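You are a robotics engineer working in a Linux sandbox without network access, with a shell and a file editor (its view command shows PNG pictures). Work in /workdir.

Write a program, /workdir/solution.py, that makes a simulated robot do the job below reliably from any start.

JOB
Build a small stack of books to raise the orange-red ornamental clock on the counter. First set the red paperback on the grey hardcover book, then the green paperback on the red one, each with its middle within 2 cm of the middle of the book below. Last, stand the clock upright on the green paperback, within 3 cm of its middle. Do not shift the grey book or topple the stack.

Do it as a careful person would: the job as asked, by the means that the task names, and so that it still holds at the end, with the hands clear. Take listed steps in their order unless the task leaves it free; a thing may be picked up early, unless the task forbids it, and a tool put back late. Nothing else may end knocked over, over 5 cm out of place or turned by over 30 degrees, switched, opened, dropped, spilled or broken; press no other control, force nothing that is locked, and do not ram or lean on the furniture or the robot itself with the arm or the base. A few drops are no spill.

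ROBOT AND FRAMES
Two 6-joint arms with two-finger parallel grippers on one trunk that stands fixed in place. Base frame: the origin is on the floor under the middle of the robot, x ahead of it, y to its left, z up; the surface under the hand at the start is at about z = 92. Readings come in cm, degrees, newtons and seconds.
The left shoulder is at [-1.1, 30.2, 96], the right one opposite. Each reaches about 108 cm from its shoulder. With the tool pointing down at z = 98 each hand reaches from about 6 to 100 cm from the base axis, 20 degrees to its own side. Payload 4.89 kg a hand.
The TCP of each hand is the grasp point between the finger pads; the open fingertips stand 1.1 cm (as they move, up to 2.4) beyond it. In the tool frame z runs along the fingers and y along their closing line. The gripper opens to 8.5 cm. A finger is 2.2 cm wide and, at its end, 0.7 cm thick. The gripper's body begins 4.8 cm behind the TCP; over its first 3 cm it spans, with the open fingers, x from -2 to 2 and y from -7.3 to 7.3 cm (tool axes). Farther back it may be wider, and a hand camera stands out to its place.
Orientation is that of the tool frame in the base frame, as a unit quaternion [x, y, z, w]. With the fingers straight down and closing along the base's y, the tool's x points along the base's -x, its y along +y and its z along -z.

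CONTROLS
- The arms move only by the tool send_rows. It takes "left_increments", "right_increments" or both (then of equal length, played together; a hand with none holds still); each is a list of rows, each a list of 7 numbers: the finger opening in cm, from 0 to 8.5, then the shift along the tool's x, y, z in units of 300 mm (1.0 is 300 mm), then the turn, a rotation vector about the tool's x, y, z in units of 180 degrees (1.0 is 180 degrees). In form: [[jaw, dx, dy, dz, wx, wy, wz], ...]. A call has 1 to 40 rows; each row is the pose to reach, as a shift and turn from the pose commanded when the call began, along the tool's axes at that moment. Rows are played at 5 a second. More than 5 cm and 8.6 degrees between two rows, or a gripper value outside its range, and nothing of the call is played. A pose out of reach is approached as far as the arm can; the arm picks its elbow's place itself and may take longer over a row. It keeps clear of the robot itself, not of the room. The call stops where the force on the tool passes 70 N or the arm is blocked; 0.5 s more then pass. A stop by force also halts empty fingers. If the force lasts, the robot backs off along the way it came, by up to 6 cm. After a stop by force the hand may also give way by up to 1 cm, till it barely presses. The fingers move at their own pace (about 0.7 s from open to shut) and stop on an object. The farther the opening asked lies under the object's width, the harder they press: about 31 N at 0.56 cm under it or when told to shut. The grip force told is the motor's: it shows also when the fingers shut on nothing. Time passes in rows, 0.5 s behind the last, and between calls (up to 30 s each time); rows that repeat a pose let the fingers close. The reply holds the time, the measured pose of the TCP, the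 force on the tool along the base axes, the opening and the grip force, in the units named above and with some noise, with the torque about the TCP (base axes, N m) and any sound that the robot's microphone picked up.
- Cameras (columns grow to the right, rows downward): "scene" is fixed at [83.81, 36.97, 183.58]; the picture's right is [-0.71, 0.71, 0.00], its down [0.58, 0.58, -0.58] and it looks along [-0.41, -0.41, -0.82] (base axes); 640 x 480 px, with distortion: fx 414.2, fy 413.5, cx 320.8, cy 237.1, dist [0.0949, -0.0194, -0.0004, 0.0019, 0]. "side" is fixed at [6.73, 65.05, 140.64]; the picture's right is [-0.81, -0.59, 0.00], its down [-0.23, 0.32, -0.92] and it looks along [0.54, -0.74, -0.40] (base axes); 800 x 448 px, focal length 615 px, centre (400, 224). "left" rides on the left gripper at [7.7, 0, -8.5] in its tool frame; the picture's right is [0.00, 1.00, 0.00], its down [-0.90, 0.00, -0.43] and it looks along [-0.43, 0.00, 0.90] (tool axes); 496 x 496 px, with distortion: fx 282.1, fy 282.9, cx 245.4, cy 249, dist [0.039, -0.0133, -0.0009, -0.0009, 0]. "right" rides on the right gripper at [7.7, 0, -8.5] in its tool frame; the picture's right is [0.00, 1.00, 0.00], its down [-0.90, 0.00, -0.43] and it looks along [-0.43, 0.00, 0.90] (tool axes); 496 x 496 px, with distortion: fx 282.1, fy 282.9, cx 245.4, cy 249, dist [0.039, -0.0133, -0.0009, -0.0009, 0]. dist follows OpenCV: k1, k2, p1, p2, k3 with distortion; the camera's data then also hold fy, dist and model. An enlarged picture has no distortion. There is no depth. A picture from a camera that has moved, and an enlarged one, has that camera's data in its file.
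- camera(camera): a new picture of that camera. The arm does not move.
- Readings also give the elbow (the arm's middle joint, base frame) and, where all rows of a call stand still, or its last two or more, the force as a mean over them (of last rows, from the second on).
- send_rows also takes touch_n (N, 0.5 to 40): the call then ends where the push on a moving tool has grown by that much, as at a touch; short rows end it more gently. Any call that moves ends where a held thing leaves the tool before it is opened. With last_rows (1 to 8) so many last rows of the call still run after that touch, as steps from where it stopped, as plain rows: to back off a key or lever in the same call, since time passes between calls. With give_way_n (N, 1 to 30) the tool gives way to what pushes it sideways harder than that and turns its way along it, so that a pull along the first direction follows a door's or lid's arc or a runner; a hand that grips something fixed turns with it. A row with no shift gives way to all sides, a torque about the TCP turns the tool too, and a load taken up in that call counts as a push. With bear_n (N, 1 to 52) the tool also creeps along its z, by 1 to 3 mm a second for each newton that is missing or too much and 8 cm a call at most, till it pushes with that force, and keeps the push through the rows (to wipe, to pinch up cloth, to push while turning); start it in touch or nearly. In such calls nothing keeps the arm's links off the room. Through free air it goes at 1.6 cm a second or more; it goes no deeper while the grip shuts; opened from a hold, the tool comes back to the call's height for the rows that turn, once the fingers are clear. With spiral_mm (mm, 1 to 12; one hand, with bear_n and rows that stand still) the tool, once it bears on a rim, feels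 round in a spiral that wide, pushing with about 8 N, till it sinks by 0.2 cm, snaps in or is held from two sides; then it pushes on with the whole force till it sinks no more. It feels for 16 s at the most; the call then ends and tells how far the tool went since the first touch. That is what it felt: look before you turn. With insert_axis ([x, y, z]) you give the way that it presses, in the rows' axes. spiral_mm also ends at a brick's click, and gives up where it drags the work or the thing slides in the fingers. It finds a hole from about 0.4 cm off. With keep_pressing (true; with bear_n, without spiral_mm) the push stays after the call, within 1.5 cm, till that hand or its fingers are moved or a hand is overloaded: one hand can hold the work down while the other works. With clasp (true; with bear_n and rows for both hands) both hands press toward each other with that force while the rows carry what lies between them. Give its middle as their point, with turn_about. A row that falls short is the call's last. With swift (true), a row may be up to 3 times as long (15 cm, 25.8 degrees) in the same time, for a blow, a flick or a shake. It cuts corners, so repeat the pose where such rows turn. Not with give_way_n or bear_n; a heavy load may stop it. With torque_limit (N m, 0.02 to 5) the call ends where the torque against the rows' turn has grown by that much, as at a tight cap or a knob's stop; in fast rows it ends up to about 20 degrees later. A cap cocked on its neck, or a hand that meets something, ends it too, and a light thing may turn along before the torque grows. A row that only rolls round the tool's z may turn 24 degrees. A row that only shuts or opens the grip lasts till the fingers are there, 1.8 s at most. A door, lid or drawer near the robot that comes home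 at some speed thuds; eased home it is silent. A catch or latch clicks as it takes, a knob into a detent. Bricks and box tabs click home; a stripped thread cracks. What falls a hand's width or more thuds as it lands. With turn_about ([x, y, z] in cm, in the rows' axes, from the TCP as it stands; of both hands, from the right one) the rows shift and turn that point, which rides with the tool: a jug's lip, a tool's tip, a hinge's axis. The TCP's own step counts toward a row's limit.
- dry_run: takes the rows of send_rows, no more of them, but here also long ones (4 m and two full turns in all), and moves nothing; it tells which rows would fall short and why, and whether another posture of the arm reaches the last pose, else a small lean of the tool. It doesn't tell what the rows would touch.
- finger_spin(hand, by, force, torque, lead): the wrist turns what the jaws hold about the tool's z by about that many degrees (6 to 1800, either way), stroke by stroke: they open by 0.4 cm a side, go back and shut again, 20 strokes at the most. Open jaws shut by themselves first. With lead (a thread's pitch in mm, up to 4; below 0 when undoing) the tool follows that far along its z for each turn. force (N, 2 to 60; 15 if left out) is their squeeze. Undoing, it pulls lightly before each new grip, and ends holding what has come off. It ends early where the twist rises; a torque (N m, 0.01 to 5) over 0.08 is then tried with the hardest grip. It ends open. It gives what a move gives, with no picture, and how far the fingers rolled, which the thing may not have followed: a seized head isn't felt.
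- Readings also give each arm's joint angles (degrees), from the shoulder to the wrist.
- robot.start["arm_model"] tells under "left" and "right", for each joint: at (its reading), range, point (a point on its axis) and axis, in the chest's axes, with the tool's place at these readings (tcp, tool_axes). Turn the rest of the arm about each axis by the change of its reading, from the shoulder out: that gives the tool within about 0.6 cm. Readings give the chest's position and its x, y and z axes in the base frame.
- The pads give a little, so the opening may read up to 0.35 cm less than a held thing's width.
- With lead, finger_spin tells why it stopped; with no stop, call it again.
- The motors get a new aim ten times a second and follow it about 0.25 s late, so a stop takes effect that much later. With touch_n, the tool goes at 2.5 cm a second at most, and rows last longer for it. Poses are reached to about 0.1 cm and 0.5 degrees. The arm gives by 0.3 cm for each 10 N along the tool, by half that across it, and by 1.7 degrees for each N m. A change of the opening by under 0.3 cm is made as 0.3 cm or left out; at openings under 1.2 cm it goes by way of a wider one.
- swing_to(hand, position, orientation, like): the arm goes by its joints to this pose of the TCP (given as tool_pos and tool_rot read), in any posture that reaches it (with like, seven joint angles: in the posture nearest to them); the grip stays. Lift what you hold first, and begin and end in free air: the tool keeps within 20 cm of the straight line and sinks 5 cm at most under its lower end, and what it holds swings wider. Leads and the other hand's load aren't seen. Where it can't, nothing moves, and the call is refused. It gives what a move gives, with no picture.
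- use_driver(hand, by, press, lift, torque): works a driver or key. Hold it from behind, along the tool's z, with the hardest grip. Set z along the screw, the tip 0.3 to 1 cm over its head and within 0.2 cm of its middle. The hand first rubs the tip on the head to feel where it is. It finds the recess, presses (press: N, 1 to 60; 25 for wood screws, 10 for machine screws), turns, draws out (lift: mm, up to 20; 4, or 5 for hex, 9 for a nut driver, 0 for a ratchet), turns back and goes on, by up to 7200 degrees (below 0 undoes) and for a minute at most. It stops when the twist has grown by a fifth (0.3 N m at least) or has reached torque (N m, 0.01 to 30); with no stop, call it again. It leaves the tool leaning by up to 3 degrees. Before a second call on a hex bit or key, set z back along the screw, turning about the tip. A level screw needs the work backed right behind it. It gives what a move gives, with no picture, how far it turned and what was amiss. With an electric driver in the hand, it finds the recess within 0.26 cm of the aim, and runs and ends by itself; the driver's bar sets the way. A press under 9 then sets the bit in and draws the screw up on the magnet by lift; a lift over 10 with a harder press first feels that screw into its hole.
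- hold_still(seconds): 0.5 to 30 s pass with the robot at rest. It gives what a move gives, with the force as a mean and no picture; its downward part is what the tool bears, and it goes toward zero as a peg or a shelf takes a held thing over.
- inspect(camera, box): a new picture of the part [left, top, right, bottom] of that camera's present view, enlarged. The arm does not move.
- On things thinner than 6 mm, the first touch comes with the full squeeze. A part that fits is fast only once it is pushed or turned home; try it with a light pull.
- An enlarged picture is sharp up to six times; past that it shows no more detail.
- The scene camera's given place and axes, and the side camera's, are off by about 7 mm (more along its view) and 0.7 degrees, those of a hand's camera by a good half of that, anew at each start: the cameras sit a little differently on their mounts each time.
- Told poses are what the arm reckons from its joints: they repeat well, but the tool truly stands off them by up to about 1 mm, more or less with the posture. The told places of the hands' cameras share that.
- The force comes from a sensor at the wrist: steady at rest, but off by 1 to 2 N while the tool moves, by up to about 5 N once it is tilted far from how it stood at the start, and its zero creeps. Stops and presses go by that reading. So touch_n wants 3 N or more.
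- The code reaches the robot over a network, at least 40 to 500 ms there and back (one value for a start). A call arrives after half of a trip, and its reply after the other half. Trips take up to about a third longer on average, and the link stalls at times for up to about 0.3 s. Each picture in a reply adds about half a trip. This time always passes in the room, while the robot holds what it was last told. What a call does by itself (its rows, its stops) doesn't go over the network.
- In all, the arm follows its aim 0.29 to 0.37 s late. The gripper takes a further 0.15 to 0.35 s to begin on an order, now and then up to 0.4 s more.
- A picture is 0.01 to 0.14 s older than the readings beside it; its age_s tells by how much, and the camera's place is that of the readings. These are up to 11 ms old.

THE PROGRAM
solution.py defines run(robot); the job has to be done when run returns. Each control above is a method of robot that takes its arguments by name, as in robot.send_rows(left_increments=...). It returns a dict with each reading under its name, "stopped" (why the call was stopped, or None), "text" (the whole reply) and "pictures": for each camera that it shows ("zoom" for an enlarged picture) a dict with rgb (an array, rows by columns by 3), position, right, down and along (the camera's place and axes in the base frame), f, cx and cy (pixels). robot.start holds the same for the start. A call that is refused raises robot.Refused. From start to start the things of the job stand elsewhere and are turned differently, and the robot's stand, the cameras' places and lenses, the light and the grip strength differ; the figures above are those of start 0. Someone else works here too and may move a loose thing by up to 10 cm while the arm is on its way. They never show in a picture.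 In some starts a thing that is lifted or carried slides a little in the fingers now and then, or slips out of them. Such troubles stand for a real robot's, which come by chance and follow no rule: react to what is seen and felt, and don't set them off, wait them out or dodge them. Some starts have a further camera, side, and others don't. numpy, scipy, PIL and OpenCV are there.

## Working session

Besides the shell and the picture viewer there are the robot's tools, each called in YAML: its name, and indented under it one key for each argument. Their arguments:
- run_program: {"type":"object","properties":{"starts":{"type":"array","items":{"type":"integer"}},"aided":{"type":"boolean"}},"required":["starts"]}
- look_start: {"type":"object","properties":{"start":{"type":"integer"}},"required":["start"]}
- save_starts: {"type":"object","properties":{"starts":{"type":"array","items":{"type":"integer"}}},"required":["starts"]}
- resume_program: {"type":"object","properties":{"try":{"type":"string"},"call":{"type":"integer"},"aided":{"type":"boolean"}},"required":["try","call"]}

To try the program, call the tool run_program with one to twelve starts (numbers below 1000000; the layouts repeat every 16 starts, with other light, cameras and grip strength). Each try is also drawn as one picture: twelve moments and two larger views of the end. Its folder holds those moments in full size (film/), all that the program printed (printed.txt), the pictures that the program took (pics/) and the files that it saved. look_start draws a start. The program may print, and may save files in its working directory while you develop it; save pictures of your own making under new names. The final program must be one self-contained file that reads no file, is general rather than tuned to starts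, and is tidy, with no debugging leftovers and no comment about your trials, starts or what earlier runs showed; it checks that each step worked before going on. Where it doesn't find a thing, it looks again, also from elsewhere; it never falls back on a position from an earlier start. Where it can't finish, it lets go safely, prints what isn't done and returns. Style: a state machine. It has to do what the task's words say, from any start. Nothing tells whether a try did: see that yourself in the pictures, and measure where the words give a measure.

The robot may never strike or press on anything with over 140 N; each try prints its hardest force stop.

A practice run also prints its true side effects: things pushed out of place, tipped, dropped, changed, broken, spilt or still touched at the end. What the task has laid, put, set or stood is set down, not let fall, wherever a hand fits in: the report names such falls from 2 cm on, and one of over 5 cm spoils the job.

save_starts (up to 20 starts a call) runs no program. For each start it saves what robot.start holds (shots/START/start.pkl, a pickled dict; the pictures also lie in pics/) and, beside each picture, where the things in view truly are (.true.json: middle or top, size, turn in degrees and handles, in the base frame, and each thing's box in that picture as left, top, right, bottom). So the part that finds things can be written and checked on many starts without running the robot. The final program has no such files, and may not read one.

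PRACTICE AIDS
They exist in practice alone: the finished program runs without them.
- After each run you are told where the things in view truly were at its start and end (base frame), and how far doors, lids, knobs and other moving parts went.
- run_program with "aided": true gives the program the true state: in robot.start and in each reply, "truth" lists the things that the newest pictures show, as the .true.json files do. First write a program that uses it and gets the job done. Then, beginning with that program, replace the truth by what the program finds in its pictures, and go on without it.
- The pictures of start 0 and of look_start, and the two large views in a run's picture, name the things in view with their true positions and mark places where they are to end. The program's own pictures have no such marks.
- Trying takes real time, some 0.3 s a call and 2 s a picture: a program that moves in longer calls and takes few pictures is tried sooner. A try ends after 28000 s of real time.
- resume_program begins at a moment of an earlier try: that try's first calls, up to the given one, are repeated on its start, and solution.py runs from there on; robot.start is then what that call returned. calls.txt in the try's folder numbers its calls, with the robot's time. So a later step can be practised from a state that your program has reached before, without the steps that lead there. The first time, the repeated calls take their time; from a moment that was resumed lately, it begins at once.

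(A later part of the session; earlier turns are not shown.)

```bash
cd /workdir/dev; wc -l p*.py; cat mk.sh; ls /workdir; cat p6_grips.py
```

```text
  147 p1_geom.py
  113 p2_arm.py
  408 p3_vision.py
  184 p4_scene.py
  202 p5_robot.py
  319 p6_grips.py
  379 p7_job.py
 1752 total
#!/bin/sh
cd /workdir/dev
cat p1_geom.py p2_arm.py p3_vision.py p4_scene.py p5_robot.py p6_grips.py p7_job.py > sol.py
cat sol.py tail_dev.py > soldev.py
if [ "$1" = final ]; then cp sol.py ../solution.py; else cp soldev.py ../solution.py; fi
dev
dev_019
pics
runs
shots
solution.py
start0
summ.py


# --------------------------------------------------------------------------------------- grips

class Grip:
    """How a thing is held; tools has the pose of each holding hand in the thing's frame."""

    def __init__(self, tools, across, width, opening, cost):
        self.tools, self.across, self.width, self.opening, self.cost = tools, across, width, opening, cost

    def at(self, frames):
        return {hand: frames @ tool for hand, tool in self.tools.items()}

    def stations(self, frame):
        """The hands' poses from hovering to being ready to close."""
        return [self.hover(frame), self.ready(frame)]

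    def taken(self, frame):
        """Where a thing that is at frame will be once the grip has closed."""
        return frame

    def thing(self, body):
        """Where the held thing is, going by the hands."""
        frames = np.array([body.tool(hand) @ np.linalg.inv(tool) for hand, tool in self.tools.items()])
        return pose(frames[:, :3, 3].mean(0), Rotation.from_matrix(frames[:, :3, :3]).mean().as_matrix())

    def note(self, body, frame):
        """Take it that the held thing is at frame now."""
        self.tools = {hand: np.linalg.inv(frame) @ body.tool(hand) for hand in self.tools}


class Pinch(Grip):
    """One hand has the thing between its fingers."""

    STEP, SWING, ROWS, SAG = 1.5, 4.0, 40, 2.5

    def ready(self, frame):
        return self.at(frame)

    def hover(self, frame):
        return {hand: moved(tool, -9 * tool[:3, 2]) for hand, tool in self.at(frame).items()}

    def close(self, body, frame):
        for hand in self.tools:
            body.set_jaws(hand, 0.0)
            self.note(body, moved(frame, frame[:3, :3] @ self.across * (to_frame(frame, body.tool(hand)[:3, 3]) @ self.across)))

    def holds(self, body):
        return all(-2 < body.width(hand) - self.width < 1 for hand in self.tools)

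    def play(self, body, frames, **options):
        return body.play(self.at(frames), **options)

    def open(self, body):
        for hand in self.tools:
            body.set_jaws(hand, self.opening)


class Scoop(Pinch):
    """A pinch on a leaning book: one finger hooks under an edge and tips the book up between the two."""

    SLOPE, HOOK, DRAW = 54.0, 1.7, 3.2

    def __init__(self, hand, tool, half, outward, upward, lift, cost):
        """outward and upward are in the book's frame; lift is the way out of its place."""
        super().__init__({hand: tool}, UP, 2 * half[2], OPEN, cost)
        self.hand, self.outward, self.upward, self.lift = hand, outward, upward, lift
        self.edge, self.hinge = (half * (sign * outward - upward) for sign in (1, -1))
        self.axis = np.cross(outward, upward)
        depth = (self.edge - tool[:3, 3]) @ outward + fingertip(OPEN)
        self.hooked = moved(tool, (depth - self.HOOK) * outward + (OPEN - self.width) / 2 * upward)

    def _tipped(self, frame, degrees):
        return frame @ turned(np.eye(4), turn(self.axis, degrees), self.hinge)

    def _hook(self, frame, degrees=0.0, outward=0.0, upward=0.0):
        """The open hand's pose with its lower finger under the edge of the book, tipped by degrees."""
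        tool = turned(self.hooked, turn(self.axis, self.SLOPE - degrees), self.edge)
        return {self.hand: self._tipped(frame, degrees) @ moved(tool, outward * self.outward + upward * self.upward)}

    def _drawn(self, frame):
        return moved(frame, self.DRAW * unit(level(frame[:3, :3] @ self.outward)))

    def ready(self, frame):
        return self._hook(frame, outward=1.7, upward=1.0)

    def hover(self, frame):
        return self.stations(frame)[0]

    def stations(self, frame):
        before = self._hook(frame, outward=1.7, upward=5.0)
        return [{self.hand: moved(before[self.hand], self.lift)}, before, self.ready(frame)]

    def taken(self, frame):
        return moved(self._tipped(self._drawn(frame), self.SLOPE), self.lift)

    def close(self, body, frame):
        """Feel for the cover, draw the book off what may stand behind it, tip it up, pinch it and lift it out."""
        body.move(self._hook(frame, outward=1.7, upward=-1.4), 0.2, touch_n=4)
        normal = frame[:3, :3] @ self.upward
        error = (body.tool(self.hand)[:3, 3] - self._hook(frame, upward=-0.3)[self.hand][:3, 3]) @ normal
        frame = moved(frame, error * normal)
        drawn = self._drawn(frame)
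        self._pass(body, [self._hook(frame, outward=1.7, upward=0.1), self._hook(frame)])
        body.set_jaws(self.hand, 0.0)
        self._pass(body, [self._hook(drawn, 6)])
        body.set_jaws(self.hand, OPEN)
        tipped = self._tipped(drawn, self.SLOPE)
        self._pass(body, [self._hook(drawn, degrees) for degrees in range(12, 43, 6)] + [self.at(tipped)])
        super().close(body, tipped)
        if self.holds(body):
            body.move(self.at(self.taken(frame)), 1.5)

    def _pass(self, body, stations):
        path = line([body.tool(self.hand)] + [station[self.hand] for station in stations], 0.4)
        if body.play({self.hand: path}):
            raise Setback("the hand was stopped while it tipped a book up")


class Clasp(Grip):
    """Both hands press their fingertips on opposite edges; across points to the left hand."""

    STEP, SWING, ROWS, SAG = 0.5, 1.2, 16, 0.0
    SQUEEZE, GIVE = 26.0, 0.019

    def __init__(self, tools, across, cost):
        super().__init__(tools, across, OPEN, OPEN, cost)
        self.zero = dict.fromkeys(HANDS, np.zeros(3))

    def _spread(self, tools, frames, distance):
        result = {hand: np.array(poses) for hand, poses in tools.items()}
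        for hand, sign in zip(HANDS, (1, -1)):
            result[hand][..., :3, 3] += sign * distance * frames[..., :3, :3] @ self.across
        return result

    def _squeeze(self, body):
        across = self.thing(body)[:3, :3] @ self.across
        left, right = (body.force(hand) - self.zero[hand] for hand in HANDS)
        return (left - right) @ across / 2

    def ready(self, frame):
        return self._spread(self.at(frame), frame, 1.2)

    def hover(self, frame):
        return {hand: moved(tool, 7 * UP) for hand, tool in self.ready(frame).items()}

    def close(self, body, frame):
        body.play({hand: [body.tool(hand)] * 3 for hand in HANDS})
        self.zero = {hand: body.force(hand) for hand in HANDS}
        body.move(self._spread({hand: body.tool(hand) for hand in HANDS}, frame, -1.4), 0.25)
        for _ in range(3):
            if self._squeeze(body) > self.SQUEEZE - 4:
                break
            self.note(body, frame)
            self.play(body, np.array([frame] * 3))
        self.note(body, frame)

    def holds(self, body):
        return self._squeeze(body) > 8

    def play(self, body, frames, **options):
        slack = self.GIVE * (self.SQUEEZE - self._squeeze(body))
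        return body.play(self._spread(self.at(frames), frames, -slack), **options)

    def open(self, body):
        body.move(self._spread({hand: body.tool(hand) for hand in HANDS}, self.thing(body), 1.6), 0.25)


class Press(Grip):
    """One hand's fingertips bear on the cover of a lying book, to slide it."""

    FORCE = 18.0

    def ready(self, frame):
        return {hand: moved(tool, 0.7 * UP) for hand, tool in self.at(frame).items()}

    def hover(self, frame):
        return {hand: moved(tool, 7 * UP) for hand, tool in self.at(frame).items()}

    def slide(self, body, frames):
        """Feel down to the cover and take the book through frames; tells whether that went through."""
        body.move({hand: moved(tool, -1.2 * UP) for hand, tool in self.at(frames[0]).items()}, 0.25, touch_n=4)
        self.note(body, frames[0])
        return not body.play(self.at(np.concatenate([frames[[0] * 4], frames])), bear_n=self.FORCE)


def presses(name, frame):
    upward = UP * np.sign(frame[2, 2])
    for hand, along, lean in itertools.product(HANDS, (AHEAD, -AHEAD, LEFT, -LEFT), (0, 20, -20, 35, -35)):
        rotation = axes(turn(along, lean) @ -upward, along)
        tool = pose(upward * (SHAPES[name].half[2] + 1.1 * (cos(lean) + abs(sin(lean)))), rotation)
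        yield Press({hand: tool}, UP, OPEN, OPEN, 0.5 * abs(lean) + 10 * abs(along[1]))


def pinches(name, frame):
    """Grips by the thickness on the edge that is uppermost."""
    half = SHAPES[name].half
    depth, shifts, dislike = (4.2, (0,), 0.4) if name == "clock" else (3.6, (0, 2.5, -2.5), 1.0)
    for outward in (AHEAD, -AHEAD, LEFT, -LEFT):
        if frame[2, :3] @ outward < 0.6:
            continue
        for hand, lean, flip, shift, play in itertools.product(HANDS, (0, 12, -12, 24, -24, 36, -36, 48, -48),
                                                               (1, -1), shifts, (3.0, 1.8)):
            place = outward * (np.abs(outward) @ half - depth + 2 * abs(sin(lean))) + shift * np.cross(UP, outward)
            tool = pose(place, axes(turn(UP, lean) @ -outward, flip * UP))
            cost = dislike * abs(lean) + 5 * abs(shift) + 7 * (3 - play)
            yield Pinch({hand: tool}, UP, 2 * half[2], 2 * half[2] + play, cost)


def scoops(name, frame):
    """Grips on the edges of a leaning book.

    Off the counter there may be clutter: the hand then comes from the robot's side and lifts the book high.
    """
    half, upward = SHAPES[name].half, UP * np.sign(frame[2, 2])
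    if name == "clock" or not 0.7 < abs(frame[2, 2]) < cos(12):
        return
    bottom = SHAPES[name].bottom(frame)
    rise, dislike = (18, 0.8) if bottom < COUNTER - 2 else (4, 0.0)
    for hand, outward, lean, flip, shift, retreat in itertools.product(
            HANDS, (AHEAD, -AHEAD, LEFT, -LEFT), (0, 10, -10, 20, -20), (1, -1), range(-4, 5), (0.1, 0.35, 0.6)):
        place = outward * (np.abs(outward) @ half - 3.6) + shift * np.cross(UP, outward)
        tool = pose(place, axes(turn(UP, lean) @ -outward, flip * UP))
        back = frame[:3, :3] @ (upward * sin(Scoop.SLOPE) - tool[:3, 2] * cos(Scoop.SLOPE))
        room = to_base(frame, place - half[2] * upward)[2] - bottom
        cost = (10 + 0.4 * abs(lean) + 4 * abs(shift) + 20 * retreat + 25 * max(0.0, 3.8 - room)
                + dislike * angle(frame[:3, :3] @ outward, -level(frame[:3, 3])))
        yield Scoop(hand, tool, half, outward, upward, rise * (UP + retreat * unit(level(back))), cost)


def clasps(name, frame):
    """Two-handed grips on opposite edges of a book that lies or leans."""
    half, upward = SHAPES[name].half, UP * np.sign(frame[2, 2])
    if name == "clock" or abs(frame[2, 2]) < 0.6:
        return
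    for across, tilts in itertools.product((AHEAD, -AHEAD, LEFT, -LEFT), itertools.product((30, 20, 10, 40), repeat=2)):
        tools = {}
        for hand, outward, tilt in zip(HANDS, (across, -across), tilts):
            z = -upward * cos(tilt) - outward * sin(tilt)
            rotation = axes(z, np.cross(outward, z))
            corner = outward * (np.abs(across) @ half) + upward * (max(0.45 + 2.2 * sin(tilt), 1.3) - half[2])
            tools[hand] = pose(corner - rotation @ [1.1, 0, 1.1], rotation)
        yield Clasp(tools, across, 0.4 * sum(abs(tilt - 26) for tilt in tilts) + 15 * (1 - frame[1, :3] @ across))


class Placing:
    """Setting a held thing down squarely at goal; landing is its pose as it touches down."""

    def __init__(self, name, grip, goal):
        self.name, self.grip, self.goal = name, grip, goal
        self.landing, self.opening = goal, grip.opening

    def above(self):
        return moved(self.landing, (CARRY_GAP + self.grip.SAG + 0.5) * UP)

    def tool_paths(self):
        return lines(self.grip.at(self.goal), self.grip.hover(self.goal))

    def release(self, body):
        self.grip.open(body)
        return body.move(self.grip.hover(self.grip.thing(body)) if isinstance(self.grip, Pinch)
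                         else {hand: moved(body.tool(hand), 7 * UP) for hand in HANDS}, 1.5)


class Laying(Placing):
    """Laying down a pinched book: its far edge lands first, then the near one rides the lower finger down."""

    SLOPE, OPENING, CREEP = 35.0, 6.0, 0.8

    def __init__(self, name, grip, goal):
        super().__init__(name, grip, goal)
        (self.hand, tool), half = next(iter(grip.tools.items())), SHAPES[name].half
        index = np.abs(tool[:2, 2]).argmax()
        self.length = 2 * half[index]
        self.ahead = goal[:3, index] * np.sign(tool[index, 2])
        self.hinge = goal[:3, 3] + self.ahead * (half[index] - self.CREEP) - half[2] * UP
        self.axis = np.cross(UP, self.ahead)
        self.landing, self.opening = turned(moved(goal, -self.CREEP * self.ahead), turn(self.axis, self.SLOPE), self.hinge), self.OPENING

    def _lowering(self, start):
        """Tool poses that take the near edge down, the finger drawing out from under it in time."""
        def slope(degrees):
            return self.ahead * cos(degrees) - UP * sin(degrees)

        rise = turn(self.axis, -90) @ slope(self.SLOPE)
        under = start[:3, 3] + fingertip(self.OPENING) * start[:3, 2] - self.OPENING / 2 * rise
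        inside = (under - self.hinge) @ slope(self.SLOPE) + self.length
        poses = [start]
        for height in np.linspace(self.length * sin(self.SLOPE - 8), 0.85, 12):
            edge = self.hinge - self.length * slope(math.degrees(math.asin(height / self.length)))
            tilt = self.SLOPE + min(len(poses), 5)
            tip = edge + min(inside, height - 0.55) * slope(tilt) + ((under - self.hinge) @ self.axis) * self.axis
            poses.append(turned(moved(start, tip - under), turn(self.axis, tilt - self.SLOPE), tip))
        clear = moved(poses[-1], -2 * slope(self.SLOPE + 5))
        return poses + [clear], moved(clear, 7 * UP - 2 * self.ahead)

    def tool_paths(self):
        poses, away = self._lowering(self.grip.at(self.landing)[self.hand])
        return {self.hand: np.array(poses + [away])}

    def release(self, body):
        start = body.tool(self.hand)
        body.set_jaws(self.hand, self.OPENING)
        poses, away = self._lowering(start)
        return (body.play({self.hand: line(poses, 0.4)}, touch_n=12)
                or body.move({self.hand: away}, 1.5))


def placing(name, grip, goal):
    return (Laying if isinstance(grip, Pinch) and lies_flat(goal) else Placing)(name, grip, goal)


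def goal_pose(name, under, top, heading, spin, flip):
    """A thing's pose on a top, over the middle of under, spun against the end of it that points along heading."""
    length = turn(UP, spin) @ unit(level(under[:3, 0])) * math.copysign(1, under[:3, 0] @ heading)
    half = SHAPES[name].half
    if name == "clock":
        return pose(level(under[:3, 3]) + (top + half[0]) * UP, axes(np.cross(UP, length), length))
    return pose(level(under[:3, 3]) + (top + half[2]) * UP, axes(flip * UP, flip * np.cross(UP, length)))
```

```bash
cd /workdir/dev; cat p7_job.py
```

```text
# ----------------------------------------------------------------------------------------- job

STEPS = (("red", "grey", 2.0), ("green", "red", 2.0), ("clock", "green", 3.0))
TITLES = {"red": "the red paperback", "green": "the green paperback",
          "grey": "the grey hardcover", "clock": "the clock"}
MOST_TRIES = 6


class State(enum.Enum):
    LOOK = enum.auto()
    FIND = enum.auto()
    CHOOSE = enum.auto()
    EXAMINE = enum.auto()
    APPROACH = enum.auto()
    SLIDE = enum.auto()
    GRASP = enum.auto()
    CARRY = enum.auto()
    SET_DOWN = enum.auto()
    RELEASE = enum.auto()
    RECOVER = enum.auto()
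    WITHDRAW = enum.auto()
    FINISH = enum.auto()


class Job:
    """The state machine: each state is the method of its name, which returns the next state."""

    def __init__(self, robot):
        self.body, self.scene = Body(robot), Scene()
        self.room = Room(self.body, self.scene)
        self.first_seen = {}
        self.tries = dict.fromkeys(SHAPES, 0)
        self.setbacks = self.looks = 0
        self.lookouts = self._lookouts()
        self.step = self.name = self.below = self.grip = self.way_up = self.slide_goal = None
        self.course, self.holding = {}, False

    def run(self):
        self._see(self.body.views(self.body.reading["pictures"]))
        state = State.CHOOSE
        while state:
            try:
                state = getattr(self, state.name.lower())()
            except (Setback, self.body.robot.Refused) as trouble:
                print(f"{state.name}: {trouble}")
                self.setbacks += 1
                state = State.RECOVER if self.setbacks < 12 else State.FINISH

    # States

    def look(self):
        self._see(self.body.look())
        return State.CHOOSE

    def find(self):
        """Take a hand's camera to the next place from which a missing thing may show."""
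        for hand, target, offset in self.lookouts:
            if self._watch(hand, target, offset):
                return State.LOOK
        print("not found: " + ", ".join(TITLES[name] for name in self.scene.missing()))
        return State.FINISH

    def choose(self):
        """Plan the first step that is not done, after clearing away what lies on its things."""
        if self.scene.missing():
            return State.FIND
        self.lookouts = self._lookouts()
        step = self._open_step()
        if not step:
            return State.FINISH
        name, below = step
        loads = [load for load in self.scene.loads(below) + self.scene.loads(name) if load != name]
        if loads:
            name, below = max(loads, key=lambda load: self.scene.frames[load][2, 3]), None
        if self.tries[name] >= MOST_TRIES:
            return State.FINISH
        self.step, self.name, self.below = step, name, below
        if self.scene.awry(name) and self.looks < 2:
            return State.EXAMINE
        if not (self._plan_carry() or self._plan_slide()):
            raise Setback(f"no grip on {TITLES[name]} is in reach and clear")
        return State.APPROACH

    def examine(self):
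        """Look at a thing that lies awry from close by, each time from another side."""
        target = self.scene.frames[self.name][:3, 3]
        hand = "left" if target[1] > 0 else "right"
        self.looks += 1
        toward = turn(UP, 35 * (-1) ** self.looks) @ unit(level(self.body.arms[hand].base - target))
        any(self._watch(hand, target, far * toward + 36 * UP) for far in (16, 24, 32))
        return State.LOOK

    def approach(self):
        """Hover over the thing and see that all is still as it was planned for."""
        planned = self.scene.frames[self.name]
        for hand in HANDS:
            if hand not in self.grip.tools:
                self._watch_stack(hand, self.course)
        self._travel(self.grip.hover(planned), self.grip.opening)
        self._see(self.body.look())
        self.looks += 1
        if not self.scene.missing() and near(planned, self.scene.frames[self.name]) and self._open_step() == self.step:
            return State.SLIDE if isinstance(self.grip, Press) else State.GRASP
        if self.looks > 6:
            raise Setback(f"{TITLES[self.name]} shows in a new place each time")
        return State.CHOOSE

    def slide(self):
        """Slide a book over the counter to where the hands can take it."""
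        self._reach_in()
        start = self.scene.frames[self.name]
        self.scene.put(self.name, self.slide_goal)
        if not self.grip.slide(self.body, line([start, self.slide_goal], 0.5, 2)):
            raise Setback(f"sliding {TITLES[self.name]} was stopped")
        return State.WITHDRAW

    def grasp(self):
        self._reach_in()
        frame = self.scene.frames[self.name]
        self.holding = True
        self.grip.close(self.body, frame)
        if not self.grip.holds(self.body):
            raise Setback(f"the grip missed {TITLES[self.name]}")
        self.scene.put(self.name, self.grip.thing(self.body))
        return State.CARRY

    def carry(self):
        """Take the thing a stretch nearer to its goal, then see how it sits in the grip."""
        path = self.room.carrying_way(self.name, self.grip, self.scene.frames[self.name], self._placing().above())
        if path is None:
            raise Setback(f"there is no clear way for {TITLES[self.name]}")
        self._take_along(path if len(path) < 24 else path[:len(path) // 2 + 2])
        self._see_held()
        if self.below and self._open_step() not in (self.step, None):
            self.below = None
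            if not self._plan_placing([(0.0, self.grip)]):
                raise Setback(f"{TITLES[self.name]} cannot be taken back")
        return State.SET_DOWN if near(self.scene.frames[self.name], self._placing().above()) else State.CARRY

    def set_down(self):
        """Lower the thing until it touches, and see that it is in its place before letting go."""
        placing, height = self._placing(), self.grip.SAG + 1.2
        self._take_along([self.scene.frames[self.name], moved(placing.above(), -0.5 * UP),
                          moved(placing.landing, height * UP)])
        if not self._lower(height + 1.6):
            raise Setback(f"{TITLES[self.name]} did not touch down where it should")
        self._see_held()
        placed = near(self.scene.frames[self.name], self._placing().landing)
        return State.RELEASE if placed or not self.grip.holds(self.body) else State.CARRY

    def release(self):
        placing = self._placing()
        self.holding, self.looks = False, 0
        rest = self.scene.frames[self.name] @ np.linalg.inv(placing.landing) @ placing.goal
        self.scene.put(self.name, squared(self.name, rest, self._support()[1]))
        if placing.release(self.body):
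            raise Setback(f"a hand was stopped while it let go of {TITLES[self.name]}")
        return State.WITHDRAW

    def recover(self):
        """Let go of what is still held, and see how things stand before the arms move away."""
        self.looks = 0
        self._let_go()
        self._see(self.body.look())
        return State.WITHDRAW

    def withdraw(self):
        self._lift_hands()
        for hand in HANDS + HANDS[:1]:
            self._watch_stack(hand)
        return State.LOOK

    def finish(self):
        """Leave the hands empty and clear, and tell what is not done."""
        try:
            if self.holding:
                self._let_go()
        except self.body.robot.Refused as refusal:
            print(f"the hands could not withdraw: {refusal}")
        for name, below, allowed in STEPS:
            offset = self.scene.offset(name, below)
            if offset <= allowed:
                print(f"done: {TITLES[name]} is on {TITLES[below]}, {offset:.1f} cm from its middle")
            else:
                print(f"not done: {TITLES[name]} is not on the middle of {TITLES[below]}")

    # Looking

    def _see(self, views):
        held = self.name if self.holding else None
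        if held:
            self.scene.check_held(held, self.grip.thing(self.body), self.grip, views)
            self.grip.note(self.body, self.scene.frames[held])
        self.scene.update(views, held)
        for name, frame in self.scene.frames.items():
            self.first_seen.setdefault(name, frame)

    def _see_held(self):
        self._see(self.body.look())
        self.looks += 1
        if self.looks > 12 or (self.below and self.below not in self.scene.frames):
            raise Setback(f"the place for {TITLES[self.name]} does not show steadily")

    def _lookouts(self):
        for name, hand in itertools.product(self.scene.missing(), HANDS):
            if name in self.scene.last:
                yield hand, self.scene.last[name][:3, 3], np.array([-12, 20 * self.body.arms[hand].side, 35])
        for ahead, aside in ((55, 10), (55, 45), (55, 85), (75, 15), (45, 110)):
            for hand, side in (("right", -1), ("left", 1)):
                yield hand, np.array([ahead, side * aside, COUNTER]), np.array([-20, side * (30 - aside) / 3, 42])

    def _watch(self, hand, target, offset, course=None):
        """Point a hand's camera at a target; tells whether it got there."""
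        goal = self.room.lookout(hand, target, offset, course or {})
        if goal is not None and near(self.body.tool(hand), goal):
            return True
        way = None if goal is None else self.room.free_way(hand, goal, OPEN)
        if way is None:
            return False
        self.body.jaws[hand] = OPEN
        if self.body.play({hand: way}):
            raise Setback(f"the {hand} hand was stopped on its way")
        return True

    def _watch_stack(self, hand, course=None):
        if "grey" in self.scene.frames:
            target = self.scene.frames["grey"][:3, 3] + 6 * UP
            side = self.body.arms[hand].side
            any(self._watch(hand, target, np.array([-4, side * aside, high]), course)
                for aside, high in ((30, 24), (28, 34), (44, 32), (60, 36)))

    # Planning

    def _open_step(self):
        """The first step that is not done; the thing that was handled last has to be well within its bounds."""
        for name, below, allowed in STEPS:
            fresh = name == self.name and self.tries[name] < MOST_TRIES - 2
            if self.scene.offset(name, below) > allowed * (0.65 if fresh else 0.85):
                return name, below
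        return None

    def _support(self):
        """The pose and the height of what the thing is to be set on: a book, or the counter where it first was."""
        if not self.below:
            return pose(self.first_seen[self.name][:3, 3], np.eye(3)), COUNTER
        under = self.scene.frames[self.below]
        return under, SHAPES[self.below].top(under)

    def _placing(self, grip=None, way_up=None):
        goal = goal_pose(self.name, *self._support(), *(way_up or self.way_up))
        return placing(self.name, grip or self.grip, goal)

    def _usable(self, grips, frame):
        """The grips that the hands can get into with the thing at frame, with their costs, cheapest first."""
        usable = []
        for grip in grips:
            stations = grip.stations(frame) + [grip.at(grip.taken(frame))]
            hover, paths = stations[0], [lines(a, b, 2.5) for a, b in zip(stations, stations[1:])]
            path = {hand: np.concatenate([[hover[hand]]] + [part[hand] for part in paths]) for hand in hover}
            cost = grip.cost + self.room.strain(path, grip.opening, [self.name])
            if cost < math.inf:
                usable.append((cost + 0.03 * self.room.swing({hand: self.body.tool(hand) for hand in hover}, hover), grip))
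        return sorted(usable, key=lambda option: option[0])

    def _plan_carry(self):
        frame = self.scene.frames[self.name]
        grips = [grip for kind in (pinches, clasps, scoops) for grip in kind(self.name, frame)]
        return self._plan_placing(self._usable(grips, frame)[:16])

    def _plan_placing(self, grips):
        """Choose the grip and the way up at the goal that suit the arms best; tells whether there are any."""
        name, frame = self.name, self.scene.frames[self.name]
        spins, flips = ((0, 24, -24, 47, -47), (1,)) if name == "clock" else ((0, 30, -30, 90), (1, -1))
        length = self._support()[0][:3, 0]
        options = []
        for (cost, grip), way_up in itertools.product(grips, itertools.product((length, -length), spins, flips)):
            placing, start = self._placing(grip, way_up), grip.taken(frame)
            options.append((cost + (name != "clock") * 120 * abs(sin(way_up[1]))
                            + 0.15 * apart(start, placing.landing)[1]
                            + 0.1 * self.room.swing(grip.at(start), grip.at(placing.landing))
                            + self.room.strain(placing.tool_paths(), placing.opening, [name, self.below]),
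                            grip, way_up))
        for cost, grip, way_up in sorted(options, key=lambda option: option[0])[:15]:
            placing = self._placing(grip, way_up)
            way = self.room.carrying_way(name, grip, grip.taken(frame), placing.above(), alone=True)
            if cost < math.inf and way is not None:
                self.grip, self.way_up = grip, way_up
                self.course = {hand: np.concatenate([[grip.hover(frame)[hand]], grip.at(way)[hand], tools])[::2]
                               for hand, tools in placing.tool_paths().items()}
                return True
        return False

    def _plan_slide(self):
        """Choose a slide toward the place where a book first was, after which it can be clasped."""
        name, frame = self.name, self.scene.frames[self.name]
        if name == "clock" or not lies_flat(frame) or SHAPES[name].bottom(frame) > COUNTER + 1:
            return False
        home = level(self.first_seen[name][:3, 3] - frame[:3, 3])
        shifts = [home] + [turn(UP, heading) @ AHEAD * far for far in (5, 9, 13) for heading in range(0, 360, 30)]
        length = self.scene.frames["grey"][:3, 0]
        askew = math.degrees(math.atan(np.cross(frame[:3, 0], length)[2] / (frame[:3, 0] @ length or 1e-9)))
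        for shift in sorted(shifts, key=lambda shift: np.linalg.norm(shift - home))[:20]:
            for spin in (askew, 0):
                goal = moved(turned(frame, turn(UP, spin), frame[:3, 3]), shift)
                poses = self.room.sliding_way(name, goal)
                if poses is None or apart(frame, goal)[0] < 2 or not self._usable(clasps(name, goal), goal):
                    continue
                for _, grip in self._usable(presses(name, frame), frame):
                    if self.room.strain(grip.at(poses), OPEN, [name]) < math.inf:
                        self.grip, self.slide_goal, self.course = grip, goal, grip.at(poses[::4])
                        return True
        return False

    # Moving

    def _travel(self, goals, opening):
        """Bring empty hands to their goals one after the other, in an order that is clear."""
        goals = dict(goals)
        while goals:
            ways = ((hand, self.room.free_way(hand, goal, opening)) for hand, goal in goals.items())
            hand, way = next(((hand, way) for hand, way in ways if way is not None), (None, None))
            if hand is None:
                raise Setback("there is no clear way for the hands")
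            self.body.jaws[hand] = opening
            if self.body.play({hand: way}) or self.body.shortfall({hand: goals.pop(hand)}) > 1.5:
                raise Setback(f"the {hand} hand did not get to its place")

    def _reach_in(self):
        """Go from hovering down to the thing, feeling for anything in the way."""
        frame = self.scene.frames[self.name]
        self.tries[self.name] += 1
        self.looks = 0
        hover, *stations = self.grip.stations(frame)
        self.body.move(hover)
        for station in stations:
            self.body.move(station, 0.5, touch_n=5)
            if self.body.shortfall(station) > 0.8:
                raise Setback(f"the fingers met something on their way to {TITLES[self.name]}")

    def _take_along(self, waypoints):
        path = line(waypoints, self.grip.STEP, self.grip.SWING)
        for first in range(0, len(path), self.grip.ROWS):
            stopped = self.grip.play(self.body, path[first:first + self.grip.ROWS])
            self.scene.put(self.name, self.grip.thing(self.body))
            if not self.grip.holds(self.body):
                raise Setback(f"{TITLES[self.name]} left the grip")
            if stopped:
                raise Setback(f"carrying {TITLES[self.name]} was stopped: {stopped}")

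    def _lower(self, depth):
        """Lower the held thing by up to depth; tells whether it touched down."""
        frame = self.grip.thing(self.body)
        stopped = self.grip.play(self.body, line([frame, moved(frame, -depth * UP)], 0.2), touch_n=4)
        self.scene.put(self.name, self.grip.thing(self.body))
        return bool(stopped)

    def _let_go(self):
        """Set down what is still held on whatever is under it, and draw the hands up."""
        if self.holding and self.grip.holds(self.body):
            self._lower(SHAPES[self.name].bottom(self.grip.thing(self.body)) - COUNTER + 1.5)
        if self.holding:
            self.holding = False
            self.grip.open(self.body)
        self._lift_hands()

    def _lift_hands(self):
        """Draw hands that are close to something up and back, as far as their reach allows."""
        for hand in HANDS:
            tool, arm = self.body.tool(hand), self.body.arms[hand]
            if self.room.gaps({hand: self.body.joints(hand)[None]}, OPEN, alone=True)[0] < 4:
                ways = (unit(UP - tool[:3, 2]), -tool[:3, 2], unit(UP + unit(level(arm.base - tool[:3, 3]))))
                goals = [moved(tool, far * way) for far in (7, 4) for way in ways]
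                self.body.move({hand: next((goal for goal in goals if arm.follow(goal) is not None), goals[0])}, 1.0)


def run(robot):
    Job(robot).run()
```

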